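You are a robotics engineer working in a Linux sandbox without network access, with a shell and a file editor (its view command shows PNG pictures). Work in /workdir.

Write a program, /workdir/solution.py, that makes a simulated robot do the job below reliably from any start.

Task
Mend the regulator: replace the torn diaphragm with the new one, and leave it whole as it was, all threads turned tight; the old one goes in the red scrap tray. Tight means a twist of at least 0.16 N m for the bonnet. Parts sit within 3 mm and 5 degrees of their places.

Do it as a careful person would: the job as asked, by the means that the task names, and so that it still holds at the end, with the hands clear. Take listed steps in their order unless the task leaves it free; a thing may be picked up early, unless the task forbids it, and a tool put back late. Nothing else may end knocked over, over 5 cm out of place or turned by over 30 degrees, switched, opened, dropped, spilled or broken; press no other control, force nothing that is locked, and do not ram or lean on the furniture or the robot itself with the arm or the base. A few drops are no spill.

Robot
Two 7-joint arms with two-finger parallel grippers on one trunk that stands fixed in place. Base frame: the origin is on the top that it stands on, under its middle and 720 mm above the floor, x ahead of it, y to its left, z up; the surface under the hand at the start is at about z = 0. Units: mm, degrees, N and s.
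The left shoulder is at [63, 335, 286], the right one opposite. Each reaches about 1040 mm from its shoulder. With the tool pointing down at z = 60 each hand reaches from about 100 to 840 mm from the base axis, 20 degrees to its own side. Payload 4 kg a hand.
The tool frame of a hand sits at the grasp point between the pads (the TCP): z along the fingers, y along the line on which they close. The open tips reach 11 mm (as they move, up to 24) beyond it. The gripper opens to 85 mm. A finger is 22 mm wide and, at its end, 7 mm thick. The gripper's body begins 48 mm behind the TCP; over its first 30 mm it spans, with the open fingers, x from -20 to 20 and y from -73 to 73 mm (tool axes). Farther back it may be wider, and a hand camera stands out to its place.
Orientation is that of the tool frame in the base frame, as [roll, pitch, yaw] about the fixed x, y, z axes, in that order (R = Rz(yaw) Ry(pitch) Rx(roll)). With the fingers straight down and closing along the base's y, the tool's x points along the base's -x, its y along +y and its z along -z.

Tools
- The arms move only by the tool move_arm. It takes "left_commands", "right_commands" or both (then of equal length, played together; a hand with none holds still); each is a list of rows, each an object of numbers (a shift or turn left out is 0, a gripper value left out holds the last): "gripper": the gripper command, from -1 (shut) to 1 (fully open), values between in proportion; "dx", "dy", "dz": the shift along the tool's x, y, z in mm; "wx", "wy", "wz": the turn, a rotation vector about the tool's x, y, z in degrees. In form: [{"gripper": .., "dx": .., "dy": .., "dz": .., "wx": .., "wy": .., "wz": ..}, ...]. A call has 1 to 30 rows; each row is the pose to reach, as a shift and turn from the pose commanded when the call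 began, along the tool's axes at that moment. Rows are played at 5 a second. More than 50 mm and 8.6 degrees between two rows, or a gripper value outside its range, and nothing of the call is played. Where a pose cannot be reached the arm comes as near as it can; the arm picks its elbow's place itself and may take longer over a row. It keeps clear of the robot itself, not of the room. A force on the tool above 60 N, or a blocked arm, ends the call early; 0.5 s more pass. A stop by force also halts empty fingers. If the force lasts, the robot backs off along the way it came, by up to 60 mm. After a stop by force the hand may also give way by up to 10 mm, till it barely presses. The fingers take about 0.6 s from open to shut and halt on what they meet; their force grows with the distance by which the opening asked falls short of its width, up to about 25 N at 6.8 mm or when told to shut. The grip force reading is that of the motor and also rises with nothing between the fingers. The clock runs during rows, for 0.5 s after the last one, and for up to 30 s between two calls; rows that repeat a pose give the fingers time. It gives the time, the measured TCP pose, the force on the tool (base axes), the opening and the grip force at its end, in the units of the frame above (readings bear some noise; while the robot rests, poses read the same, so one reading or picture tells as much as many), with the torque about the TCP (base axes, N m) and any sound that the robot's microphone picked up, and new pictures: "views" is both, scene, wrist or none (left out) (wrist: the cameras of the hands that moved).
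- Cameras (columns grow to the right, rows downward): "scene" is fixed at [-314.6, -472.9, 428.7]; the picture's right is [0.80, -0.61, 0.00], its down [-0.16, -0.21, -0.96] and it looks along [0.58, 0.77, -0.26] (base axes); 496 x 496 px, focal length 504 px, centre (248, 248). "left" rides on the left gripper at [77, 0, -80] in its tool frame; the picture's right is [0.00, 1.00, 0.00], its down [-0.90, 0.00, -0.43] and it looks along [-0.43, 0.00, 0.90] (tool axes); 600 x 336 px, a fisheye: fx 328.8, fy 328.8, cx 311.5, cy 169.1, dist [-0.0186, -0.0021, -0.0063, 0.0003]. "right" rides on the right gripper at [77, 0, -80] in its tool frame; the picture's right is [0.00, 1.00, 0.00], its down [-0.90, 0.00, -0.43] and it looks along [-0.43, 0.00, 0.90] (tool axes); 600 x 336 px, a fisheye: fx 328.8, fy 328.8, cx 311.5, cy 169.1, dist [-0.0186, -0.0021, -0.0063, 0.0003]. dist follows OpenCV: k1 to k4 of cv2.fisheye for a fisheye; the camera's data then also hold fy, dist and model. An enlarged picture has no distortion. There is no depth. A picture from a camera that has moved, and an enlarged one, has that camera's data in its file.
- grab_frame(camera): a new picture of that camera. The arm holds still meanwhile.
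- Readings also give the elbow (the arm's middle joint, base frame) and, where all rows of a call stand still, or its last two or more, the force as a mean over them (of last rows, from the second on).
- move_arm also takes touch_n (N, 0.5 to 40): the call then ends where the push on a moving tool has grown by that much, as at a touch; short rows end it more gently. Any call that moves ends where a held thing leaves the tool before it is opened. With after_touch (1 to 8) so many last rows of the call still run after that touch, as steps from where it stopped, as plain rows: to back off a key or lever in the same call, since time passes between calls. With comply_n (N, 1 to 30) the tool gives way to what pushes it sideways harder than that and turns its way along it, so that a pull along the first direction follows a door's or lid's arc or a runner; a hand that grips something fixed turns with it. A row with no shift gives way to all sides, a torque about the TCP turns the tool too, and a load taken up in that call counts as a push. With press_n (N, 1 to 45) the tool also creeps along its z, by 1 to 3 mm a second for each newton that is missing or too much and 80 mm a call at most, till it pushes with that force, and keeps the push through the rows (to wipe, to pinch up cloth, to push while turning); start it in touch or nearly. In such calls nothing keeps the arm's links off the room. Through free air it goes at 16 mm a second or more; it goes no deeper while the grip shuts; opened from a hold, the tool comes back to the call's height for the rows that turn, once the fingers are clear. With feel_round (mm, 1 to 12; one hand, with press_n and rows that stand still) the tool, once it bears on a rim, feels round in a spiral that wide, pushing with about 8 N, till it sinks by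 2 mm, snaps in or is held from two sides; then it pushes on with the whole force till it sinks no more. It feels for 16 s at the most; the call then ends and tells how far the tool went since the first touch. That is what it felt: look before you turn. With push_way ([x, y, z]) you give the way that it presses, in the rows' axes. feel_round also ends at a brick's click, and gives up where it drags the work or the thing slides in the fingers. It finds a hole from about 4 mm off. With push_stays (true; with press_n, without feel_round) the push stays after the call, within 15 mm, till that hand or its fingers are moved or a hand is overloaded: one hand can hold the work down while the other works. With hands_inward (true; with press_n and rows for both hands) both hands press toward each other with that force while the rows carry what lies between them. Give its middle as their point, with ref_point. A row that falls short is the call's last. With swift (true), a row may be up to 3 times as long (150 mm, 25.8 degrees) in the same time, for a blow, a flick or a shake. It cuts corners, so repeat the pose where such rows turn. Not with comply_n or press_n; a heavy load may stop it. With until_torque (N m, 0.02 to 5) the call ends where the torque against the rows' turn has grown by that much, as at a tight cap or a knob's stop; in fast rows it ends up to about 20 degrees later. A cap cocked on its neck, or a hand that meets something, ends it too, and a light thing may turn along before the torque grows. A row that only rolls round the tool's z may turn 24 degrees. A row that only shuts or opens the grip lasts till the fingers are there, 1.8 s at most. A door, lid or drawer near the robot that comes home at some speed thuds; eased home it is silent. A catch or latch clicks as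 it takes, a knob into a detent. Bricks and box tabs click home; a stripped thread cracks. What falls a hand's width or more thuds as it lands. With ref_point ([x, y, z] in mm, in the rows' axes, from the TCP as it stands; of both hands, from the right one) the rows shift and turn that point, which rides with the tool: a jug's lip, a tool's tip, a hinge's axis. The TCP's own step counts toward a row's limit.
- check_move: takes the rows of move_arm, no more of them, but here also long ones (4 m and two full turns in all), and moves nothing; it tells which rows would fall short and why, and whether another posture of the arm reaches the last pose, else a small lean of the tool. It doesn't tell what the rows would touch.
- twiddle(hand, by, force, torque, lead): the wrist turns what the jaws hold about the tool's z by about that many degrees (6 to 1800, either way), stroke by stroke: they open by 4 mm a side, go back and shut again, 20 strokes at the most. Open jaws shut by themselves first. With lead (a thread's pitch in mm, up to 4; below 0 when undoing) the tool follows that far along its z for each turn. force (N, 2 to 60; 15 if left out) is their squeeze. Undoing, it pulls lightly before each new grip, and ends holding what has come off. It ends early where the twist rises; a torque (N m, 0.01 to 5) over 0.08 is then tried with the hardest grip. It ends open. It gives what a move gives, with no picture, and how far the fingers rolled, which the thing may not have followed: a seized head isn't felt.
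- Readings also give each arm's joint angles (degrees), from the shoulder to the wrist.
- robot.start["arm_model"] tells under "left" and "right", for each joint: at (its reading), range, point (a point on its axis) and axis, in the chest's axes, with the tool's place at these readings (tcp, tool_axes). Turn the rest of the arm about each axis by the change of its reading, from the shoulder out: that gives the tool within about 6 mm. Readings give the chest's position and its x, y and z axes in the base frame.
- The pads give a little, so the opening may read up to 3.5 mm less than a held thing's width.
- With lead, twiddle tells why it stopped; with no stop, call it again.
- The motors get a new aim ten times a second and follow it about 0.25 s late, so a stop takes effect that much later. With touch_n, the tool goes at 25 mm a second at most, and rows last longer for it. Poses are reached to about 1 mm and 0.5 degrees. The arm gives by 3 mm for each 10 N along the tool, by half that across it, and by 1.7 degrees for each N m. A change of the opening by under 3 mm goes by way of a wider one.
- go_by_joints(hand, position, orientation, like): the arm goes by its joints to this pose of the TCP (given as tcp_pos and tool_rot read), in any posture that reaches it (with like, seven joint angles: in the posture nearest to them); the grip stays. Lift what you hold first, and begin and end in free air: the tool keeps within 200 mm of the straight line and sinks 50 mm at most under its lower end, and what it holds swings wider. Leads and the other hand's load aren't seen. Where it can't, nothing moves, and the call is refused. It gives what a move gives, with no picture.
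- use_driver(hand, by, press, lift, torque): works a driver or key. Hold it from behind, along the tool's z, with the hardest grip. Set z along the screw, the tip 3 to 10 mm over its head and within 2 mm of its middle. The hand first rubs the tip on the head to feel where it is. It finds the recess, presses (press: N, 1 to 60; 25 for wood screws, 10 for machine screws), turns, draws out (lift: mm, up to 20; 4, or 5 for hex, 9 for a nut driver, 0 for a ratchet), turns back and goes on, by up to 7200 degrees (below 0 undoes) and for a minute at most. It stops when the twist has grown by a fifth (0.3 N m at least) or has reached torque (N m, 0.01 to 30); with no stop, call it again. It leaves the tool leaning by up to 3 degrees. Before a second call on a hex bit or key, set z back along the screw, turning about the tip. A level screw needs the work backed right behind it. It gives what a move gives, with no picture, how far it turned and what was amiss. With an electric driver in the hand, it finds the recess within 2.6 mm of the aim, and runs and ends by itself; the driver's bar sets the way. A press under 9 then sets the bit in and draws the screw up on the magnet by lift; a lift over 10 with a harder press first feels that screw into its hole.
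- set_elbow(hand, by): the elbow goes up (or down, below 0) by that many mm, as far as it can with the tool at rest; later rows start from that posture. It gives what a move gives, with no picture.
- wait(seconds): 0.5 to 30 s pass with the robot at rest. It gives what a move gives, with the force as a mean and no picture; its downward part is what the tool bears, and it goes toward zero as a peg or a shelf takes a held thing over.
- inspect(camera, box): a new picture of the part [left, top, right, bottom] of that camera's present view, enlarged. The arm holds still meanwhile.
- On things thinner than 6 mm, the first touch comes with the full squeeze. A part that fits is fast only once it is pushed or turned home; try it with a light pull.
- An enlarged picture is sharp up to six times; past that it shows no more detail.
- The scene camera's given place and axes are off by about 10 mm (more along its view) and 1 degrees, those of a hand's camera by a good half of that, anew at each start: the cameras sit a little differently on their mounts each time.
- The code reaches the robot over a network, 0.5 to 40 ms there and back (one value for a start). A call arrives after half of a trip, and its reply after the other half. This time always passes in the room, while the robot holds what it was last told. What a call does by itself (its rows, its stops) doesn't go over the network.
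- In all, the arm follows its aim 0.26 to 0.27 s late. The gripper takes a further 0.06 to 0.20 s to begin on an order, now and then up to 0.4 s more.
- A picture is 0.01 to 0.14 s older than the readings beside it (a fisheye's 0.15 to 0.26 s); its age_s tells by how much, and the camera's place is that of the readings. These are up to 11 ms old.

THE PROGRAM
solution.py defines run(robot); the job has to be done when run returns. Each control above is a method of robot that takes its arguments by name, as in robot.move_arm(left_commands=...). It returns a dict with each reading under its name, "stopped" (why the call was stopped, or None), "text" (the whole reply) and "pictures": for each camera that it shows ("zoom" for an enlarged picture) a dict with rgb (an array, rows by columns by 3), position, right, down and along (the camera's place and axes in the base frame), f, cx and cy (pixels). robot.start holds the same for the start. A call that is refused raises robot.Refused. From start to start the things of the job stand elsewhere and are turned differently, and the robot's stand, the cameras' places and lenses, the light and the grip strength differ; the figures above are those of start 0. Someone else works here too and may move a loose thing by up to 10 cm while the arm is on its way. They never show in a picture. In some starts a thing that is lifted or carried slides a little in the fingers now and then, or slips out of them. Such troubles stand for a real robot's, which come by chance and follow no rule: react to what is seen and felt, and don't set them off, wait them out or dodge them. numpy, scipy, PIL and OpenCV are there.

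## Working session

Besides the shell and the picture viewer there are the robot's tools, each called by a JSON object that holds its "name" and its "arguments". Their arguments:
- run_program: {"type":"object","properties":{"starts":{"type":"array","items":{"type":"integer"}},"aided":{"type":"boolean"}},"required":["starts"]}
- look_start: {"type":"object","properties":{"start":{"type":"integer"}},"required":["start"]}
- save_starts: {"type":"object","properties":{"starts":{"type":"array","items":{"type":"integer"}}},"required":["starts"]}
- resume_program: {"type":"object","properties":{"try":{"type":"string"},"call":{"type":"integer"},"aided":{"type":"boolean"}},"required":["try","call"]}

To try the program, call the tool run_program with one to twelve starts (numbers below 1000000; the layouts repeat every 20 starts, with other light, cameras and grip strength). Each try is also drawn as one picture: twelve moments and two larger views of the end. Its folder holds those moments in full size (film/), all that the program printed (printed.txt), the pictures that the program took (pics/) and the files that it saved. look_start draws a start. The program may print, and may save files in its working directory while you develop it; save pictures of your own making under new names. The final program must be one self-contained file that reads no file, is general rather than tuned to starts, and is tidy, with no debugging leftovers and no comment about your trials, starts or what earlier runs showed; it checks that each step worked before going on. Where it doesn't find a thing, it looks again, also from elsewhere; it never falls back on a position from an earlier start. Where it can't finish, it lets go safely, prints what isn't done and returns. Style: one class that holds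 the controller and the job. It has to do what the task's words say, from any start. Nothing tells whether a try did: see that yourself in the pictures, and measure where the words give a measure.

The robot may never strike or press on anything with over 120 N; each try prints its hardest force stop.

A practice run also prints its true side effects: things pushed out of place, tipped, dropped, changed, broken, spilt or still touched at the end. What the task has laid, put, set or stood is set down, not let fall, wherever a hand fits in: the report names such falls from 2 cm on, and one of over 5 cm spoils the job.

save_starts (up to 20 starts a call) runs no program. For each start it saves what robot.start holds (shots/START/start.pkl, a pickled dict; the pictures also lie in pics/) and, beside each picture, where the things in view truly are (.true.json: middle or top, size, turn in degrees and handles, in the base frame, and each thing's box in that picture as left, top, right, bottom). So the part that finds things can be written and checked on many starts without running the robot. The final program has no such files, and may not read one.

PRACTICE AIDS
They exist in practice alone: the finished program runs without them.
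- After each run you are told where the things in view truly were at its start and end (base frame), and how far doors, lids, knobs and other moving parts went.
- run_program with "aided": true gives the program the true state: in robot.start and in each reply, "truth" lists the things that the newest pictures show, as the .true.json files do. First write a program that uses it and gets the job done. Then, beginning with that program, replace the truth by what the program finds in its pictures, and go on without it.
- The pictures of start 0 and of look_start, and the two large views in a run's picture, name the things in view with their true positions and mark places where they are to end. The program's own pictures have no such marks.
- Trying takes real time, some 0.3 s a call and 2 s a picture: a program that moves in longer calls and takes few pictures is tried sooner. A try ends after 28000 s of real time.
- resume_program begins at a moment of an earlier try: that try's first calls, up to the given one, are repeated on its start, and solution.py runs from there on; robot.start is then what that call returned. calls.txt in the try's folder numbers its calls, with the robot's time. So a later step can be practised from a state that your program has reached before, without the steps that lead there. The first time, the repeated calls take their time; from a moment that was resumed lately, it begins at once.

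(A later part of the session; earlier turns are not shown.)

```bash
            contact = end.foot + level * end.axis
            floor = lowest(part, end) + 3 + 11 * abs(axes[2, 0]) - tip_reach(width) * axes[2, 2]
            point = contact - axes[:, 2] * max(12, (contact[2] - floor) / axes[2, 2])
            twist = wrap(yaw - easy_yaw(point))
            top = middle(part, end)[2] + part.height / 2 * abs(end.axis[2]) + part.radius * norm(end.axis[:2])
            grasps.append(Record(way=way, part=part, pose=end, point=point, yaw=easy_yaw(point) + twist, tilt=tilt,
                                 width=width, gap=width + PLAY, hover=top + HOVER, right_it=right_it, twist=twist))
        if keep:
            grasp = grasps[keep.way]
            self.poses[part.name] = grasp.pose
            return grasp
        clutter = self.obstacles(part)

        def cost(grasp):
            failed = sum(norm(other.point - grasp.point) < 20 and abs(wrap(other.yaw - grasp.yaw)) < 20
                         and other.tilt == grasp.tilt for other in self.shunned)
            return crowding(clutter, grasp.point, grasp.yaw, grasp.tilt, grasp.gap) + 20 * failed + 8 * (not grasp.right_it)
        for grasp in sorted(grasps, key=cost):
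            if abs(grasp.twist) <= MAX_TWIST and self.reachable(grasp.point, grasp.yaw, grasp.tilt):
                return grasp
        raise RuntimeError(f'the {part.name} is out of reach')

    def approach(self, grasp):
        """Bring the open hand over the part; False if something is in the way."""
        xy = grasp.point[:2]
        height = max(TRAVEL, grasp.hover)
        if norm(self.tool()[0][:2] - xy) > 12 or abs(self.yaw() - grasp.yaw) > 20:
            self.rise(height)
            self.move([*xy, max(height, min(self.tool()[0][2], 310))], grasp.yaw, grasp.tilt, gap=grasp.gap)
        self.move([*xy, max(grasp.hover, min(self.tool()[0][2], 115))], grasp.yaw, grasp.tilt, gap=grasp.gap, hold=2)
        if self.tool()[0][2] > grasp.hover + 3:
            self.nudge([*xy, grasp.hover] - self.tool()[0], step=5, hold=2, touch_n=4)
        if norm(self.tool()[0] - [*xy, grasp.hover]) > 8:
            self.shunned.append(grasp)
            self.rise(height)
            return False
        return True

    def take_hold(self, part, pose, right_it=True):
        """Note how the part lies in the shut fingers, and how the camera sees it there."""
        tcp, axes = self.tool()
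        foot, axis = (pose.foot - tcp) @ axes, pose.axis @ axes
        grasp = np.array([foot[0], foot[2], np.degrees(np.arctan2(axis[0], -axis[2]))])
        self.hold = Record(part=part, grasp=grasp, first=grasp, askew=tilt_of(pose.axis) > 4, right_it=right_it)
        self.hold.first_seen = self.see_held()

    def held_pose(self, tcp=None, axes=None, grasp=None, aside=0.0):
        """The pose of the held part for a pose of the tool, by default the present one."""
        tcp, axes = self.tool() if tcp is None else (tcp, axes)
        x, z, lean = self.hold.grasp if grasp is None else grasp
        lean = np.radians(lean)
        return placed(tcp + axes @ [x, aside, z], axes @ [np.sin(lean), 0, -np.cos(lean)])

    def see_held(self):
        """The part's place and lean in the fingers as the picture shows them, or None."""
        part, (tcp, axes) = self.hold.part, self.tool()
        if part is TORN:
            return None
        view = self.zoom(middle(part, self.held_pose()) + 4 * axes[:, 2], part.height / 3 + part.radius + 12)

        def grasp_at(values):
            return self.hold.grasp + [values[0] - np.radians(values[2]) * part.height / 3, values[1], values[2]]

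        def pose_at(values):
            return self.held_pose(tcp, axes, grasp_at(values), values[3])
        values = fit([view], part, pose_at, [3, 5, 8, 1], rounds=3)
        return grasp_at(values) if likeness(view, part, pose_at(values)) > 0.5 else None

    def holding(self):
        """Whether the part is still in the fingers; if not, it counts as lost."""
        if self.hold and self.opening() < 5:
            self.poses[self.hold.part.name] = self.held_pose()
            self.lost.add(self.hold.part.name)
            self.hold = None
        return bool(self.hold)

    def check_hold(self):
        """Look whether the held part has slid; False if it is gone."""
        if not self.holding():
            return False
        hold, seen = self.hold, self.see_held()
        if seen is not None:
            change = seen - (hold.first if hold.first_seen is None else hold.first_seen)
            sight = hold.first[:2] - self.lens_place[[0, 2]]
            sideways = (change[0] * sight[1] - change[1] * sight[0]) / norm(sight)
            if abs(sideways) > 1.0 or norm(change[:2]) > 4 or abs(change[2]) > 6:
                hold.grasp, hold.askew = hold.first + change, True
        return True

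    # ------------------------------------------------------------ carrying and putting down

    def station(self, xy, height, yaw, tilt):
        """The TCP that puts the held part over xy with its lowest point at the given height."""
        pose = self.held_pose(np.zeros(3), tool_axes(yaw, tilt))
        return np.array([*(xy - middle(self.hold.part, pose)[:2]), height - lowest(self.hold.part, pose)])

    def held_height(self):
        return lowest(self.hold.part, self.held_pose())

    def upright_tilt(self):
        """The tool's tilt that rights the held part as far as the table allows."""
        lean = self.hold.grasp[2]
        return float(np.clip(lean, -35, 65)) if self.hold.right_it and abs(lean) > 1 else 0.0

    def lift(self):
        """Raise the held part straight up till it clears the regulator."""
        part = self.hold.part
        if self.held_height() < part.carry - 20:
            if self.nudge([0, 0, 20], step=5, touch_n=12) and self.holding():
                self.relax()
                self.let_go(self.tool()[0][2] + HOVER)
                self.lost.add(part.name)
        while self.holding() and self.held_height() < part.carry - 4:
            self.move(self.tool()[0] + [0, 0, part.carry - self.held_height()], step=CARRY_STEP, hold=2)
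            self.check_hold()
        return self.holding()

    def carry(self, xy, height, yaw):
        """Take the held part over xy and lower it by touch to the given height."""
        if not self.lift():
            return False
        tilt = self.upright_tilt()
        self.move(self.station(xy, self.hold.part.carry, yaw, tilt), yaw, tilt, step=CARRY_STEP, hold=2)
        if not self.check_hold():
            return False
        tilt = self.upright_tilt()
        self.move(self.station(xy, self.hold.part.carry, yaw, tilt), yaw, tilt, step=CARRY_STEP, hold=1)
        if self.holding():
            self.nudge([0, 0, height - self.held_height()], step=5, hold=2, touch_n=4)
        return self.check_hold()

    def set_aside(self):
        """Stand the held part on a free spot near the regulator."""
        spot, yaw = self.free_spot()
        return self.set_down(spot, 0, yaw)

    def set_down(self, xy, floor, yaw):
        part = self.hold.part
        if not self.carry(xy, floor + 18, yaw):
            return False
        if self.held_height() < floor + 24:
            tilt = self.upright_tilt()
            self.move(self.station(xy, floor + 12, yaw, tilt), yaw, tilt, step=6, touch_n=3)
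            if self.holding() and self.held_height() > floor + 4:
                self.nudge([0, 0, floor - 8 - self.held_height()], step=1.6, touch_n=2.5)
        if not self.holding():
            return False
        if self.held_height() > floor + 18:
            self.clutter[norm(GROUND[..., :2] - xy, axis=-1) < 30] = 1
            return False
        pose = self.held_pose()
        if tilt_of(pose.axis) < 45:
            pose = placed([*pose.foot[:2], floor])
        self.poses[part.name] = pose
        self.let_go(floor + part.height + HOVER)
        return self.measure(part) is not None

    def install(self):
        """Put the held part into its seat in the body; False if it isn't there afterwards."""
        part, yaw = self.hold.part, easy_yaw(self.body)
        if not self.lift() or self.hold.askew or not self.carry(self.body, part.entry + 8, yaw) or self.hold.askew:
            return False
        for _ in range(3):
            height = min(self.held_height() + 2, part.entry + 4)
            self.settle([*self.body, height], self.held_pose)
            self.nudge([0, 0, part.seat - 4 - height], step=1.5, touch_n=5)
            if not self.holding():
                return False
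            if self.held_pose().foot[2] < part.seat + 1.2:
                break
        else:
            self.play([row()] * 3, press_n=10, feel_round=3)
            self.relax()
            if not self.holding() or self.held_pose().foot[2] > part.seat + 1.5:
                return False
            self.settle([*self.body, self.held_pose().foot[2]], self.held_pose)
        self.let_go(part.seat + part.height + HOVER)
        return self.seated(part)

    def let_go(self, height):
        self.relax()
        self.open_fingers(self.opening() + PLAY)
        self.hold = None
        self.rise(height)
        self.move(self.tool()[0], tilt=0, hold=2)

    def obstacles(self, part):
        """The clutter map with the other loose things where they are now."""
        clutter = self.clutter.copy()
        clutter[norm(GROUND[..., :2] - self.body, axis=-1) < 62] = 1
        for other in (BONNET, SPRING, NEW, TORN, TRAY):
            if other is not part:
                clutter[norm(GROUND[..., :2] - middle(other, self.poses[other.name])[:2], axis=-1) < other.radius + 3] = 1
        return clutter

    def free_spot(self):
        """A bare place near the regulator, and the yaw at which the hand has most room there."""
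        part, tilt = self.hold.part, self.upright_tilt()
        clutter = self.obstacles(part)
        room = cv2.distanceTransform((clutter < 0.3).astype(np.uint8), cv2.DIST_L2, 5) * CELL
        cost = (0.3 * norm(GROUND[..., :2] - self.body, axis=-1) - np.minimum(room, 60)
                + np.maximum(0, 170 - norm(GROUND, axis=-1)) + 1000 * (room < part.radius + 6))
        twists = TWISTS if self.hold.right_it else [np.copysign(105, -self.hold.grasp[2]) * 0 + 105, -105]
        options = []
        for _ in range(8):
            cell = np.unravel_index(np.argmin(cost), cost.shape)
            spot = GROUND[cell][:2]
            if cost[cell] > 500:
                break
            for yaw in easy_yaw(spot) + np.array(twists if tilt < 30 else range(-120, 121, 20)):
                point = self.station(spot, 0, yaw, tilt)
                options.append((cost[cell] / 5 + crowding(clutter, point, yaw, tilt, self.opening() + PLAY), spot, point, yaw))
            cost[norm(GROUND - GROUND[cell], axis=-1) < 35] = 1000
        for _, spot, point, yaw in sorted(options, key=lambda option: option[0])[:40]:
            if self.reachable(point, yaw, tilt):
                return spot, yaw
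        raise RuntimeError(f'there is no free place for the {part.name}')

    def best_yaw(self, point, gap):
        clutter = self.obstacles(TRAY)
        for yaw in sorted(easy_yaw(point) + np.array(TWISTS), key=lambda yaw: crowding(clutter, point, yaw, 0, gap)):
            if self.reachable(point, yaw, 0):
                return yaw
        raise RuntimeError('the scrap tray is out of reach')

    # ------------------------------------------------------------ finding things

    def find_regulator(self, shots):
        self.grey = np.median(np.concatenate([shot.picture['rgb'].reshape(-1, 3) for shot in shots]), axis=0)
        views = [self.view(shot) for shot in shots]
        for pose in self.candidates(BONNET, views)[:3]:
            ring = np.concatenate([pose.foot * [1, 1, 0] + np.c_[CIRCLE * r, np.zeros(len(CIRCLE))] for r in (76, 84)])
            colours = []
            for shot, view in zip(shots, views):
                for column, line in np.round(project(view, ring)).astype(int):
                    if 0 <= line < view.free.shape[0] and 0 <= column < view.free.shape[1] and view.free[line, column]:
                        colours.append(shot.picture['rgb'][line, column])
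            self.grey = np.median(colours, axis=0)
            if self.calibrate(pose.foot[:2]):
                return True
        return False

    def calibrate(self, xy):
        """Find the camera's mount and the regulator's axis from views of the bonnet from all round."""
        mark, shots = np.array([0, 0, 18.0]), []
        pose = placed([*xy, TIGHT_FOOT])
        self.mount = np.zeros(6)
        for (x, y, height), twist in CALIBRATION_POSES:
            yaw = easy_yaw(xy) + twist
            point = [*pose.foot[:2], height] + tool_axes(yaw) @ [x, y, 0]
            if not self.reachable(point, yaw, 0):
                return False
            self.move(point, yaw, hold=3)
            shots.append(self.shoot(middle(BONNET, pose), 62))
            if len(shots) == 1:
                view = self.view(shots[0])
                seen = fit_place([view], BONNET, pose, free_height=True)
                if likeness(view, BONNET, seen) < 0.7 or abs(seen.foot[2] - TIGHT_FOOT) > 30:
                    return False
                pose = fit_place([view], BONNET, pose)

        def errors(values, sightings):
            self.mount = values[:6]
            terms = [values[:3] / 6, values[3:6] / 0.6]
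            for shot, sighting in zip(shots, sightings):
                camera = self.camera(shot.picture)
                miss = camera.axes @ (np.r_[values[6:], TIGHT_FOOT] + mark - camera.position) - sighting
                far = norm(sighting)
                deep = miss @ sighting / far
                terms.append([*(miss - deep * sighting / far) / 0.2, deep / far / 0.008])
            return np.concatenate(terms)

        for _ in range(2):
            sightings = []
            for shot in shots:
                view = self.view(shot)
                ray = (pose.foot + mark - view.position) / norm(pose.foot + mark - view.position)
                ways = np.vstack([across(ray), 3 * ray])
                values = fit([view], BONNET, lambda v: placed(pose.foot + v @ ways), [4, 4, 3], rounds=3)
                sightings.append(view.axes @ (pose.foot + values @ ways + mark - view.position))
            solution = least_squares(errors, np.r_[self.mount, pose.foot[:2]], args=(sightings,), loss='soft_l1')
            self.mount, pose = solution.x[:6], placed([*solution.x[6:], TIGHT_FOOT])
        if np.median(norm(solution.fun[6:].reshape(-1, 4), axis=1)) > 4:
            self.mount = np.zeros(6)
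            return False
        self.body = pose.foot[:2]
        return True

    def candidates(self, part, views):
        """The poses in which wide views from several places show the part, the likeliest first."""
        last = self.poses.get(part.name)
        points = []
        for point in crossings(views, part, 30 if self.body is None else 16):
            if self.body is None:
                low, high = 35, 115
            else:
                low, high = -20, 150 if norm(point[:2] - self.body) < 75 else 50
            if low < point[2] < high and norm(point[:2]) < 620:
                points.append(point)
        if last:
            points.sort(key=lambda point: norm(point[:2] - last.foot[:2]))
        found = []
        for point in points[:12]:
            cuts = [cut_out(view, point, part.height / 2 + part.radius + 15) for view in views]
            cuts = [cut for cut in cuts if cut and evidence(cut, part.colour)[30:90, 30:90].max() > 0]
            if len(cuts) < 2:
                continue

            def rating(pose):
                return np.mean(sorted(likeness(cut, part, pose) for cut in cuts)[-2:])
            pose = fit_place(cuts, part, placed(point - [0, 0, 0.3 * part.height]), free_height=True)
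            if part.name in self.lost and part is not TRAY:
                starts = [leaning(tilt, azimuth) for tilt in (25, 105) for azimuth in range(0, 360, 60 if tilt < 90 else 45)]
                rough = max((fit_pose(cuts, part, point, axis, rounds=1) for axis in [*starts, -UP]),
                            key=lambda tried: overlap(cuts, part, tried))
                tilted = fit_pose(cuts, part, middle(part, rough), rough.axis)
                if tilt_of(tilted.axis) > 10 and rating(tilted) > rating(pose) + 0.04:
                    pose = tilted
            ground = lowest(part, pose)
            if self.body is not None:
                if norm(middle(part, pose)[:2] - self.body) > 100 and not -9 < ground < 14:
                    continue
                if ground < 3.5 or part is TRAY:
                    pose.foot[2] -= ground if part is not TRAY else pose.foot[2]
            score = rating(pose)
            if score > 0.5:
                found.append((score - (norm(pose.foot[:2] - last.foot[:2]) / 1000 if last else 0), pose))
        return [pose for _, pose in sorted(found, key=lambda item: -item[0])]

    def recognise(self, part, views):
        return next(iter(self.candidates(part, views)), None)

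    def search(self, part):
        """Look for the part from one lookout after another."""
        last = self.poses.get(part.name)
        near = last.foot[:2] if last else self.body
        views = []
        for point, yaw in sorted(LOOKOUTS, key=lambda lookout: norm(
                lookout[0][:2] - 90 * tool_axes(lookout[1])[:2, 0] - near)):
            views.append(self.view(self.look_from(point, yaw)))
            pose = self.recognise(part, views[-4:]) if len(views) >= 3 else None
            if pose:
                return pose
        raise RuntimeError(f'the {part.name} was not found')

    def locate(self, part):
        if part.name in self.lost:
            self.poses[part.name] = self.search(part)
            self.lost.discard(part.name)
        return self.poses[part.name]

    def measure(self, part):
        """Look closely at the part; how far it is from where it was thought, or None if it isn't there."""
        old = self.poses[part.name]
        view = self.zoom(middle(part, old), part.height / 3 + part.radius + 12)
        if tilt_of(old.axis) < 1:
            new = fit_place([view], part, old)
        else:
            new = fit_pose([view], part, middle(part, old), old.axis, free_height=False)
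        if likeness(view, part, new) < 0.55:
            self.lost.add(part.name)
            return None
        self.poses[part.name] = new
        self.lost.discard(part.name)
        return norm(middle(part, new) - middle(part, old))

    def seated(self, part):
        """Look whether the part sits in its seat in the body."""
        point = np.array([*self.body, part.seat + part.height + HOVER])
        if norm(self.tool()[0] - point) > 8:
            self.rise(TRAVEL)
            self.move([*self.body, TRAVEL], easy_yaw(self.body), gap=60)
            self.move(point, hold=2)
        self.poses[part.name] = placed([*self.body, part.seat])
        off = self.measure(part)
        if off is not None and off < 2.6:
            return True
        self.lost.add(part.name)
        return False

    def check_tray(self):
        """Make sure that the tray is still where it was."""
        pose = self.poses[TRAY.name]
        self.rise(TRAVEL)
        yaw = self.best_yaw([*pose.foot[:2], TRAVEL], 85)
        self.move([*pose.foot[:2], TRAVEL], yaw, gap=85, hold=2)
        view = cut_out(self.view(self.shoot()), middle(TRAY, pose), 100)
        pose = fit_place([view], TRAY, pose)
        self.poses[TRAY.name] = pose if likeness(view, TRAY, pose) > 0.5 else self.search(TRAY)

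    def look_from(self, point, yaw):
        self.rise(min(point[2], 330))
        self.move(point, yaw, 0, gap=85, hold=2)
        return self.shoot()

    def shoot(self, point=None, radius=None):
        """A wide picture, or an enlarged one of what lies within the radius round the point."""
        tcp, axes = self.tool()
        if point is None:
            picture = self.robot.grab_frame(camera='right')['pictures']['right']
        else:
            nominal = dict(zip(('right', 'down', 'along'), self.lens_axes @ axes.T), position=tcp + axes @ self.lens_place)
            camera = self.camera({**self.lens, **nominal})
            size = np.array(self.lens['rgb'].shape[1::-1])
            half = np.clip(camera.f * radius / norm(point - camera.position), 40, size[1] / 2 - 1)
            pixel = np.clip(project(camera, point), half, size - half)
            box = [int(value) for value in (*(pixel - half), *(pixel + half))]
            picture = self.robot.inspect(camera='right', box=box)['pictures']['zoom']
        return Record(picture=picture, tcp=tcp, axes=axes, opening=self.opening(), point=point)

    def zoom(self, point, radius):
        return self.view(self.shoot(point, radius))

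    def camera(self, picture):
        """The camera's lens and its true place for a picture."""
        axes = np.array([picture[key] for key in ('right', 'down', 'along')])
        return Record(position=np.array(picture['position']) + self.mount[:3] @ axes,
                      axes=Rotation.from_rotvec(self.mount[3:], degrees=True).as_matrix() @ axes,
                      f=picture['f'], centre=np.array([picture['cx'], picture['cy']]),
                      dist=picture['dist'] if picture.get('model') == 'fisheye' else None)

    def view(self, shot):
        """A picture made ready for fitting: log colours relative to the mat, the fingers masked."""
        view, rgb = self.camera(shot.picture), np.asarray(shot.picture['rgb'], np.float32)
        if shot.point is not None:
            rgb = cv2.resize(rgb, None, fx=0.5, fy=0.5, interpolation=cv2.INTER_AREA)
            view.f, view.centre = view.f / 2, (view.centre - 0.5) / 2
        view.scale = view.f / (view.position[2] if shot.point is None else norm(shot.point - view.position))
        view.log = np.log(cv2.GaussianBlur(rgb, (0, 0), 0.6) / self.grey.astype(np.float32) + 0.065) - np.log(np.float32(1.065))
        view.free, view.maps = np.ones(rgb.shape[:2], np.uint8), {}
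        gap, tip = shot.opening / 2, tip_reach(shot.opening)
        links = [(12, [(gap - 0.5, -20), (gap + 9, -20), (gap - 0.5, tip + 1), (gap + 9, tip + 1)]),
                 (14, [(gap + 5, -20), (gap + 24, -20), (gap + 5, tip - 8), (gap + 15, tip - 8)]),
                 (20, [(gap + 2, -48), (75, -48), (gap + 2, -14), (75, -14)])]
        for (half, corners), side in product(links, (-1, 1)):
            points = np.array([(x, side * y, z) for x in (-half, half) for y, z in corners])
            fill_hull(view.free, view, shot.tcp + points @ shot.axes.T, 0)
        return view

    # ------------------------------------------------------------ moving

    def tool(self, hand='right'):
        return (np.array(self.reading[f'{hand}_tcp_pos'], float),
                Rotation.from_euler('xyz', self.reading[f'{hand}_tool_rot'], degrees=True).as_matrix())

    def opening(self):
        return self.reading['right_opening']

    def yaw(self):
        tcp, axes = self.tool()
        return easy_yaw(tcp) + wrap(azimuth_of(axes[:, 1]) - 90 - easy_yaw(tcp))

    def tilt(self):
        axes = self.tool()[1]
        return np.degrees(np.arctan2(axes[2, 0], -axes[2, 2]))

    def play(self, rows, **options):
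        """Play rows with the right hand; why they were stopped, or None."""
        self.reading = self.robot.move_arm(right_commands=rows, **options)
        return self.reading['stopped']

    def row_to(self, point, yaw, tilt, gap=None):
        tcp, axes = self.tool()
        turn = Rotation.from_matrix(axes.T @ tool_axes(yaw, tilt)).as_rotvec(degrees=True)
        return row((point - tcp) @ axes, turn, gap)

    def move(self, point, yaw=None, tilt=None, step=40, hold=0, gap=None, **options):
        """Go straight to a pose; a yaw or tilt that is left out stays as it is."""
        start = np.array([*self.tool()[0], self.yaw(), self.tilt()])
        if tilt is None:
            tilt = 0 if yaw is not None or abs(start[4]) < 1.5 else start[4]
        goal = np.array([*point, start[3] if yaw is None else yaw, tilt])
        count = int(max(1, np.ceil(norm((goal - start)[:3]) / step), np.ceil(norm((goal - start)[3:]) / 7.5)))
        poses = [start + (goal - start) * min(k, count) / count for k in range(1, count + hold + 1)]
        for first in range(0, len(poses), 22):
            rows = [self.row_to(pose[:3], pose[3], pose[4], gap) for pose in poses[first:first + 22]]
            stopped = self.play(rows, **options)
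            if stopped and (options or (self.hold and not self.holding())):
                return
            if stopped:
                raise RuntimeError(f'the arm was stopped on its way ({stopped})')

    def nudge(self, shift, step=10, hold=0, **options):
        """Shift the hand without turning it; why it was stopped, or None."""
        shift = np.asarray(shift, float) @ self.tool()[1]
        count = int(np.clip(np.ceil(norm(shift) / step), 1, 30 - hold))
        return self.play([row(shift * min(k, count) / count) for k in range(1, count + hold + 1)], **options)

    def settle(self, target, pose=None):
        """Creep till the TCP, or the foot of the pose that the function gives, is at the target."""
        for _ in range(6):
            error = target - (pose().foot if pose else self.tool()[0])
            if norm(error[:2]) < 0.4 and abs(error[2]) < 0.8:
                return
            if self.nudge(error * (0.85 if norm(error) > 2 else 0.6), step=4, hold=1):
                return

    def relax(self):
        """Give way to a push or pull along the vertical."""
        force = self.reading['right_contact_force'][2]
        if abs(force) > 4:
            self.nudge([0, 0, 0.3 * (force - np.sign(force) * 2)], hold=1)

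    def rise(self, height):
        tcp = self.tool()[0]
        if tcp[2] < height - 1:
            self.move([*tcp[:2], height])

    def open_fingers(self, gap):
        self.play([row(gap=gap)] * 2)

    def close_fingers(self):
        self.play([row(gap=0)] * 3)

    def reachable(self, point, yaw, tilt):
        point = np.asarray(point, float)
        above = np.array([*point[:2], max(point[2], TRAVEL)])
        halfway = self.row_to((self.tool()[0] + above) / 2 + [0, 0, 60], (self.yaw() + yaw) / 2, 0)
        rows = [halfway, self.row_to(above, yaw, tilt), self.row_to(point, yaw, tilt)]
        return 'every row is in reach' in self.robot.check_move(right_commands=rows)['text']

    def park_left_hand(self):
        """Lift the idle hand and take it out of the other's way."""
        for goal in ([*self.tool('left')[0][:2], LEFT_PARK[2]], LEFT_PARK):
            tcp, axes = self.tool('left')
            count = int(np.clip(np.ceil(norm(goal - tcp) / 40), 1, 30))
            rows = [row((goal - tcp) @ axes * k / count) for k in range(1, count + 1)]
            self.reading = self.robot.move_arm(left_commands=rows)
            if self.reading['stopped']:
                raise RuntimeError('the left arm could not be moved out of the way')

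    def withdraw(self):
        """Set down what is still held, open the fingers and lift the hand clear."""
        try:
            if self.holding():
                self.nudge([0, 0, -5 - self.held_height()], step=4, touch_n=3)
            self.relax()
            self.open_fingers(min(85, self.opening() + PLAY))
            self.hold = None
            self.rise(300)
        except (RuntimeError, self.robot.Refused) as trouble:
            print(f'The hand could not be drawn back: {trouble}.')


def run(robot):
    RegulatorJob(robot).run()
'''
s=s.replace("ATTEMPTS = 8\n","""ATTEMPTS = 10
HOVER = 42                      # the TCP's height over a part's top from which it is looked at
PLAY = 19                       # the fingers open by this much more than a part's width
CARRY_STEP = 16
MAX_TWIST = 125
TWISTS = [0, -30, 30, -60, 60, -90, 90, -110, 110]
LEFT_PARK = np.array([200.0, 560.0, 480.0])
""")
s=s.replace('''class RegulatorJob:''','''def crowding(clutter, point, yaw, tilt, gap):
    """The cost of a pose of the hand: what stands under its low parts, the trunk's nearness, the wrist's twist."""
    hand = [(x, side * y, z) for side in (-1, 1)
            for x, y, z in [(-8, gap / 2 + 6, 15), (8, gap / 2 + 6, 15), (0, gap / 2 + 14, 0), (0, gap / 2 + 26, -20),
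                            (0, 70, -50), (-35, 20, -90), (50, 20, -70), (95, 20, -80)]]
    wrist = [(45 * x, 45 * y, z) for x, y in CIRCLE[::10] for z in (-140, -210, -280, -350)]
    points = point + np.array(hand + wrist) @ tool_axes(yaw, tilt).T
    cells = np.clip(np.round((points[:, :2] - GROUND[0, 0, :2]) / CELL).astype(int), 0, np.array(clutter.shape) - 1)
    weights = np.interp(points[:, 2], [30, 80, 280], [2, 0.7, 0])
    near_trunk = np.maximum(0, 115 - norm(points[:len(hand), :2], axis=1)).sum() / 15
    return weights @ clutter[cells[:, 0], cells[:, 1]] + near_trunk + (abs(wrap(yaw - easy_yaw(point))) / 50) ** 1.5


class RegulatorJob:''',1)
open('main.py','w').write(s)
E
python3 - <<'E'
import main,numpy as np
from lib import Rdown
print(np.allclose(main.tool_axes(30,20),Rdown(30,20)), main.across(np.array([0,0,1.])), main.across(main.leaning(80,80))@main.leaning(80,80), np.linalg.norm(main.across(main.leaning(80,80)),axis=1))
E
```

```text
True [[ 1.  0. -0.]
 [ 0.  1.  0.]] [-6.08135674e-18  6.89810567e-18] [1. 1.]
```

```bash
cd /workdir && wc -l main.py && sed -n 1,420p main.py
```

```text
1104 main.py
"""Mend the regulator with the right hand and its camera.

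The parts are solids of revolution, found by fitting their outlines to the colours in the pictures.
The camera's mount is calibrated on the bonnet. Every part is looked at before it is gripped and
while it is held, and is lowered by touch; one that has moved, slid or fallen is fetched anew.
Units: mm, degrees, N and N m, in the base frame unless said otherwise.
"""
from itertools import combinations, product
from types import SimpleNamespace as Record

import cv2
import numpy as np
from scipy.optimize import least_squares, minimize
from scipy.spatial.transform import Rotation

# shape: frustums (z0, r0, z1, r1, colour) over the foot; area: what shows of its colour from above;
# grip: the TCP's height over the foot; width: the opening that holds it; waist: height and width
# at which it is held when it lies; seat: the foot's height in the body; entry: the height at which
# the foot first meets its guide; carry: the foot's height that clears what is in the body.
BONNET = Record(name='bonnet', colour='green', height=74, radius=29, area=2200, grip=55, width=33,
                waist=(42, 32), seat=56, entry=62, carry=128,
                shape=[(1.4, 29.2, 14.4, 29.2, 'green'), (14.4, 29.2, 27.4, 16.1, 'green'),
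                       (27.4, 16.1, 59.7, 16.1, 'green'), (59.7, 17.2, 72, 17.2, 'dark')])
SPRING = Record(name='spring', colour='red', height=40, radius=10.5, area=700, grip=40, width=20.5,
                waist=(22, 20.5), seat=63, entry=80, carry=105, shape=[(1.1, 10.2, 37.9, 10.2, 'red')])
NEW, TORN = (Record(name=name, colour=colour, height=22, radius=20, area=750, grip=32.5, width=12,
                    waist=(1.5, 40), seat=58, entry=62, carry=95,
                    shape=[(0.3, 19.85, 2.75, 19.85, colour), (2.75, 12.8, 4.8, 12.8, 'steel'),
                           (4.8, 6, 20.5, 6, 'steel')])
             for name, colour in (('new diaphragm', 'blue'), ('torn diaphragm', 'drab')))
TRAY = Record(name='scrap tray', colour='red', height=24, radius=70, area=12000, shape=[(2, 57, 22, 57, 'red')])

TIGHT_FOOT = 51                 # the bonnet's foot when it is screwed home
PITCH = 1.55
TIGHT, TIGHT_AIM = 0.16, 0.27   # the twist that is asked for, and the one that is put on
SKIRT_GRIP = 29                 # the TCP's height over the bonnet's foot for a grip on its skirt
TRAY_FLOOR = 4
SHOULDER = np.array([63.0, -335.0])
TRUNK_RADIUS = 60
TRAVEL = 190                    # the empty hand passes over the regulator at this height
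LOOKOUTS = [((170, 130, 380), 0), ((170, -110, 380), 0), ((370, -100, 380), -180), ((370, 150, 380), -180),
            ((260, 190, 380), -90), ((220, -20, 380), -130), ((330, -200, 380), -90), ((300, 20, 380), -20)]
CALIBRATION_POSES = [((35, 0, 290), 0), ((-5, 0, 230), 90), ((3, 25, 165), 45), ((21, 0, 165), 0),
                     ((20, -35, 230), -45), ((3, 0, 165), -90)]
CELL = 5
GROUND = np.stack(np.meshgrid(np.arange(-150, 651, CELL), np.arange(-500, 551, CELL), [0.0], indexing='ij'), -1)[:, :, 0]
UP = np.array([0.0, 0.0, 1.0])
CIRCLE = np.array([(np.cos(a), np.sin(a)) for a in np.linspace(0, 2 * np.pi, 40, endpoint=False)])
ATTEMPTS = 10
HOVER = 42                      # the TCP's height over a part's top from which it is looked at
PLAY = 19                       # the fingers open by this much more than a part's width
CARRY_STEP = 16
MAX_TWIST = 125
TWISTS = [0, -30, 30, -60, 60, -90, 90, -110, 110]
LEFT_PARK = np.array([200.0, 560.0, 480.0])
norm = np.linalg.norm


# ---------------------------------------------------------------- geometry

def wrap(angle):
    return (angle + 180) % 360 - 180


def leaning(tilt, azimuth):
    tilt, azimuth = np.radians([tilt, azimuth])
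    return np.array([np.sin(tilt) * np.cos(azimuth), np.sin(tilt) * np.sin(azimuth), np.cos(tilt)])


def tilt_of(axis):
    return np.degrees(np.arccos(np.clip(axis[2], -1, 1)))


def azimuth_of(vector):
    return np.degrees(np.arctan2(vector[1], vector[0]))


def easy_yaw(point):
    """The hand's yaw at which the wrist is untwisted; the camera is then on the far side."""
    return azimuth_of(np.asarray(point[:2]) - SHOULDER) - 180


def tool_axes(yaw, tilt=0.0):
    """Fingers down; a positive tilt raises the camera's side."""
    return Rotation.from_euler('ZY', [yaw, 180 + tilt], degrees=True).as_matrix()


def across(axis):
    """Two unit vectors square to the axis and to each other."""
    x, y, z = axis
    first = np.array([z, 0, -x] if abs(y) < 0.8 else [y, -x, 0]) / np.hypot(x, z if abs(y) < 0.8 else y)
    return np.array([first, first @ [[0, z, -y], [-z, 0, x], [y, -x, 0]]])


def placed(foot, axis=UP):
    return Record(foot=np.array(foot, float), axis=np.array(axis, float))


def middle(part, pose):
    return pose.foot + pose.axis * part.height / 2


def lowest(part, pose):
    slant = norm(pose.axis[:2])
    ends = [(0, part.radius)] + [(z, r) for _, _, z, r, _ in part.shape]
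    return pose.foot[2] + min(z * pose.axis[2] - r * slant for z, r in ends)


def tip_reach(opening):
    return 24 - 13 * (opening / 85) ** 2


def row(shift=(0, 0, 0), turn=(0, 0, 0), gap=None):
    values = dict(zip(('dx', 'dy', 'dz', 'wx', 'wy', 'wz'), map(float, [*shift, *turn])))
    if gap is not None:
        values['gripper'] = float(np.clip(gap / 42.5 - 1, -1, 1))
    return values


# ---------------------------------------------------------------- pictures

def project(view, points):
    local = (np.asarray(points, float) - view.position) @ view.axes.T
    if view.dist is None:
        return view.centre + view.f * local[..., :2] / np.maximum(local[..., 2:], 1)
    side = norm(local[..., :2], axis=-1, keepdims=True) + 1e-9
    angle = np.minimum(np.arctan2(side, local[..., 2:]), 1.3)
    return view.centre + view.f * local[..., :2] / side * angle * np.polyval([*view.dist[::-1], 1], angle ** 2)


def fisheye_ray(view, pixel):
    offset = (pixel - view.centre) / view.f
    angle = bent = norm(offset) + 1e-9
    for _ in range(4):
        angle = bent / np.polyval([*view.dist[::-1], 1], angle ** 2)
    return np.r_[offset / bent * np.sin(angle), np.cos(angle)] @ view.axes


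def fill_hull(image, view, points, value):
    corners = np.round(np.clip(project(view, points), -3000, 3000) * 16).astype(np.int32)
    cv2.fillConvexPoly(image, cv2.convexHull(corners), value, cv2.LINE_8, 4)


def disc(radius):
    size = 2 * max(1, int(round(radius))) + 1
    return cv2.getStructuringElement(cv2.MORPH_ELLIPSE, (size, size))


def cut_out(view, point, radius):
    """The enlarged part of a wide view round a point, or None where the point isn't in it."""
    pixel, scale = project(view, point), view.f / norm(point - view.position)
    if (pixel < 3).any() or (pixel > np.array(view.free.shape[::-1]) - 4).any():
        return None
    zoom = 60 / (radius * scale)
    matrix = np.c_[zoom * np.eye(2), 60 - zoom * pixel]
    log = cv2.warpAffine(view.log, matrix, (121, 121), borderMode=cv2.BORDER_REPLICATE)
    free = cv2.warpAffine(view.free, matrix, (121, 121), flags=cv2.INTER_NEAREST)
    return Record(**{**vars(view), 'f': view.f * zoom, 'centre': matrix @ [*view.centre, 1], 'scale': scale * zoom,
                     'log': log, 'free': free, 'maps': {}})


def strength(view, colour):
    """Above 0 where a pixel has the colour; 1 and more is certain."""
    red, green, blue = cv2.split(view.log)
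    if colour == 'green':
        tint = np.minimum(green - red, 2 * (green - blue))
        return (tint - np.clip(np.percentile(tint, 40) + 0.07, 0.18, 0.35)) / 0.08
    if colour == 'blue':
        return (np.minimum(blue - red, 3 * (blue - green)) - 0.55) / 0.2
    if colour == 'dark':
        return (-0.8 - green) / 0.3
    if colour == 'red':
        tint, gaps = (red - green - 0.6 * abs(green - blue) - 0.4) / 0.2, 3.0
    else:
        tint = np.min([(red - blue - 0.09) / 0.05, (0.42 - red + blue) / 0.08, (red - green) / 0.03,
                       (-0.1 - green) / 0.1], axis=0)
        gaps = 1.2
    return cv2.morphologyEx(tint, cv2.MORPH_CLOSE, disc(gaps * view.scale))


def evidence(view, colour):
    if colour not in view.maps:
        view.maps[colour] = np.clip(strength(view, colour), -1, 1) * view.free
    return view.maps[colour]


def outline(view, part, pose):
    """For each of the part's colours, the pixels where the part would show it."""
    ring = CIRCLE @ across(pose.axis)
    level = (view.position - pose.foot) @ pose.axis
    half_pixel = 0.5 / view.scale
    colours = sorted({piece[4] for piece in part.shape})
    image = np.zeros(view.free.shape, np.uint8)
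    for z0, r0, z1, r1, colour in sorted(part.shape, key=lambda piece: -abs(piece[0] + piece[2] - 2 * level)):
        points = np.r_[z0 * pose.axis + (r0 - half_pixel) * ring, z1 * pose.axis + (r1 - half_pixel) * ring]
        fill_hull(image, view, pose.foot + points, colours.index(colour) + 1)
    return {colour: cv2.compare(image, index + 1, cv2.CMP_EQ) for index, colour in enumerate(colours)
            if colour != 'steel'}


def overlap(views, part, pose):
    """The area of the part's outline that has the right colour, less the area that hasn't."""
    return sum((1 if colour == part.colour else 0.2) * cv2.mean(evidence(view, colour), mask)[0]
               * cv2.countNonZero(mask) / view.scale ** 2
               for view in views for colour, mask in outline(view, part, pose).items())


def likeness(view, part, pose):
    """1 where the part's colour fills its outline and ends there; 0 or less where nothing fits."""
    masks = outline(view, part, pose)
    whole, free = masks[part.colour] > 0, view.free > 0
    inside = whole & free
    border = (cv2.dilate(masks[part.colour], disc(4 * view.scale)) > 0) & ~whole & free
    if inside.sum() < max(0.2 * whole.sum(), 20) or not border.any():
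        return 0.0
    present = evidence(view, part.colour) > 0
    return float(present[inside].mean() - present[border].mean())


def fit(views, part, pose_at, steps, rounds=2):
    """The values for which pose_at(values) suits the views best, sought from zero."""
    values, steps = np.zeros(len(steps)), np.array(steps, float)
    for _ in range(rounds):
        options = {'initial_simplex': np.vstack([values, values + np.diag(steps)]), 'xatol': 0.05,
                   'fatol': np.inf, 'maxfev': 50 * len(steps)}
        values = minimize(lambda v: -overlap(views, part, pose_at(v)), values, method='Nelder-Mead', options=options).x
        steps = steps * 0.3
    return values


def fit_place(views, part, pose, free_height=False):
    def pose_at(values):
        return placed(pose.foot + [values[0], values[1], values[2] if free_height else 0], pose.axis)
    return pose_at(fit(views, part, pose_at, [4] * (2 + free_height)))


def fit_pose(views, part, centre, axis, free_height=True, rounds=2):
    sideways = across(axis)

    def pose_at(values):
        turned = axis + np.radians(values[2:4]) @ sideways
        turned = turned / norm(turned)
        return placed(centre + [values[0], values[1], values[4] if free_height else 0] - turned * part.height / 2, turned)
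    return pose_at(fit(views, part, pose_at, [4, 4, 12, 12] + [4] * free_height, rounds))


def patches(view, part):
    """The rays to patches of the part's colour and of about its size."""
    tint, rays = strength(view, part.colour) * view.free, []
    for level in (0, 2) if part is BONNET else (0,):
        _, _, stats, centres = cv2.connectedComponentsWithStats((tint > level).astype(np.uint8))
        for area, pixel in zip(stats[1:, cv2.CC_STAT_AREA], centres[1:]):
            ray = fisheye_ray(view, pixel)
            if ray[2] < -0.4 and 0.15 < area * (view.position[2] / ray[2] / view.f) ** 2 / part.area < 3:
                rays.append(ray)
    return rays


def crossings(views, part, miss):
    """The points where two views' rays to such patches pass within the given distance."""
    seen, points = [(view.position, patches(view, part)) for view in views], []
    for (origin, rays), (other, other_rays) in combinations(seen, 2):
        for ray, other_ray in product(rays, other_rays):
            if ray @ other_ray < 0.98:
                far, other_far = np.linalg.lstsq(np.c_[ray, -other_ray], other - origin, rcond=None)[0]
                ends = np.array([origin + far * ray, other + other_far * other_ray])
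                if norm(ends[0] - ends[1]) < miss and all(norm(ends.mean(0) - p) > 0.6 * part.radius + 6 for p in points):
                    points.append(ends.mean(0))
    return points


def clutter_map(views):
    """For each cell of the table, from 0 (bare) to 1 (something stands there, or it wasn't seen)."""
    total, count = np.zeros((2, *GROUND.shape[:2]))
    for view in views:
        red, green, blue = cv2.split(view.log)
        rough = cv2.morphologyEx(green, cv2.MORPH_GRADIENT, disc(1)) > 0.45
        thing = rough | (red - blue > 0.07) | (blue - red > 0.5) | (green < -0.9)
        value = np.maximum(thing, 0.4 * (green - np.maximum(red, blue) > 0.12)).astype(np.float32)
        pixels = project(view, GROUND).astype(np.float32)
        seen = cv2.remap(view.free, pixels, None, cv2.INTER_NEAREST)
        total += seen * cv2.remap(value, pixels, None, cv2.INTER_LINEAR)
        count += seen
    clutter = np.where(count > 0, total / np.maximum(count, 1), 1)
    clutter[norm(GROUND, axis=-1) < TRUNK_RADIUS] = 1
    return clutter


def crowding(clutter, point, yaw, tilt, gap):
    """The cost of a pose of the hand: what stands under its low parts, the trunk's nearness, the wrist's twist."""
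    hand = [(x, side * y, z) for side in (-1, 1)
            for x, y, z in [(-8, gap / 2 + 6, 15), (8, gap / 2 + 6, 15), (0, gap / 2 + 14, 0), (0, gap / 2 + 26, -20),
                            (0, 70, -50), (-35, 20, -90), (50, 20, -70), (95, 20, -80)]]
    wrist = [(45 * x, 45 * y, z) for x, y in CIRCLE[::10] for z in (-140, -210, -280, -350)]
    points = point + np.array(hand + wrist) @ tool_axes(yaw, tilt).T
    cells = np.clip(np.round((points[:, :2] - GROUND[0, 0, :2]) / CELL).astype(int), 0, np.array(clutter.shape) - 1)
    weights = np.interp(points[:, 2], [30, 80, 280], [2, 0.7, 0])
    near_trunk = np.maximum(0, 115 - norm(points[:len(hand), :2], axis=1)).sum() / 15
    return weights @ clutter[cells[:, 0], cells[:, 1]] + near_trunk + (abs(wrap(yaw - easy_yaw(point))) / 50) ** 1.5


class RegulatorJob:
    def __init__(self, robot):
        self.robot = robot
        self.reading = robot.start
        self.lens = robot.start['pictures']['right']
        tcp, axes = self.tool()
        self.lens_place = (np.array(self.lens['position']) - tcp) @ axes
        self.lens_axes = np.array([self.lens[key] for key in ('right', 'down', 'along')]) @ axes
        self.mount = np.zeros(6)        # the camera's shift and turn on its mount, in its own axes
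        self.grey = np.full(3, 150.0)   # the colour of the mat in this light
        self.body = None                # x and y of the regulator's axis
        self.clutter = None
        self.poses = {}                 # by name: where each thing was last seen or left
        self.lost = set()               # the names of the things that are no longer there
        self.shunned = []               # places and yaws at which the hand was blocked or saw nothing
        self.hold = None                # the part in the fingers, with its pose in the tool's frame

    # ------------------------------------------------------------ the job

    def run(self):
        steps = [('find the regulator, the tray and the new diaphragm', self.survey),
                 ('unscrew the bonnet', self.unscrew),
                 ('set the bonnet aside', lambda: self.clear(BONNET)),
                 ('take the spring out', lambda: self.clear(SPRING)),
                 ('put the torn diaphragm in the scrap tray', self.scrap),
                 ('fit the new diaphragm, the spring and the bonnet', self.assemble),
                 ('tighten the bonnet', self.tighten)]
        for number, (_, step) in enumerate(steps):
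            try:
                step()
            except (RuntimeError, self.robot.Refused) as trouble:
                print(f'Stopped: {trouble}. Not done: ' + '; '.join(name for name, _ in steps[number:]) + '.')
                break
        else:
            print('The regulator is mended.')
        self.withdraw()

    def survey(self):
        self.park_left_hand()
        shots = []
        for point, yaw in LOOKOUTS:
            shots.append(self.look_from(point, yaw))
            if len(shots) >= 4 and self.find_regulator(shots):
                break
        else:
            raise RuntimeError('the regulator was not found')
        views = [self.view(shot) for shot in shots]
        self.clutter = clutter_map(views)
        for part, height in ((BONNET, TIGHT_FOOT), (SPRING, SPRING.seat), (TORN, TORN.seat)):
            self.poses[part.name] = placed([*self.body, height])
        for part in (TRAY, NEW):
            self.poses[part.name] = self.recognise(part, views) or self.search(part)

    def clear(self, part):
        """See to it that the part stands on the table, off the regulator."""
        for _ in range(ATTEMPTS):
            if not self.hold:
                pose = self.locate(part)
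                if tilt_of(pose.axis) < 1 and pose.foot[2] < 1 and norm(pose.foot[:2] - self.body) > 70:
                    return
            if self.hold or self.pick(part):
                self.set_aside()
        raise RuntimeError(f'the {part.name} could not be set aside')

    def scrap(self):
        for _ in range(ATTEMPTS):
            if not self.hold:
                self.check_tray()
                if not self.pick(TORN):
                    continue
            if self.hold.askew:
                self.set_aside()
                continue
            tray = self.poses[TRAY.name].foot[:2]
            yaw = self.best_yaw([*tray, TRAY_FLOOR + TORN.grip], TORN.width + PLAY)
            if self.set_down(tray, TRAY_FLOOR, yaw):
                self.check_tray()
                if norm(self.poses[TORN.name].foot[:2] - self.poses[TRAY.name].foot[:2]) < 30:
                    return
        raise RuntimeError('the torn diaphragm did not get into the tray')

    def assemble(self):
        """Build the stack from below; what a mishap has disturbed is taken off and fitted again."""
        stack, level = [NEW, SPRING, BONNET], 0
        for _ in range(3 * ATTEMPTS):
            if not self.pick(stack[level]):
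                continue
            if self.install():
                level += 1
                if level == len(stack):
                    return
                continue
            self.clear(stack[level])
            while level and not self.seated(stack[level - 1]):
                level -= 1
                self.clear(stack[level])
        raise RuntimeError(f'the {stack[level].name} did not go into its seat')

    # ------------------------------------------------------------ the thread

    def unscrew(self):
        self.approach(self.plan_grasp(BONNET))
        height = TIGHT_FOOT
        for grip in (BONNET.grip, SKIRT_GRIP):
            self.grip_bonnet(height, -90, grip)
            self.turn(-24, step=3)
            if abs(self.twist()) < 0.13:
                break
        else:
            raise RuntimeError('the bonnet does not come loose')
        for stroke in range(14):
            self.grip_bonnet(height, -90)
            self.turn(-180)
            height = min(height + PITCH / 2, BONNET.seat)
            if stroke >= 6:
                self.take_hold(BONNET, placed([*self.body, height]))
                if not self.nudge([0, 0, 12], step=2, touch_n=6):
                    return
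                if not self.holding():
```

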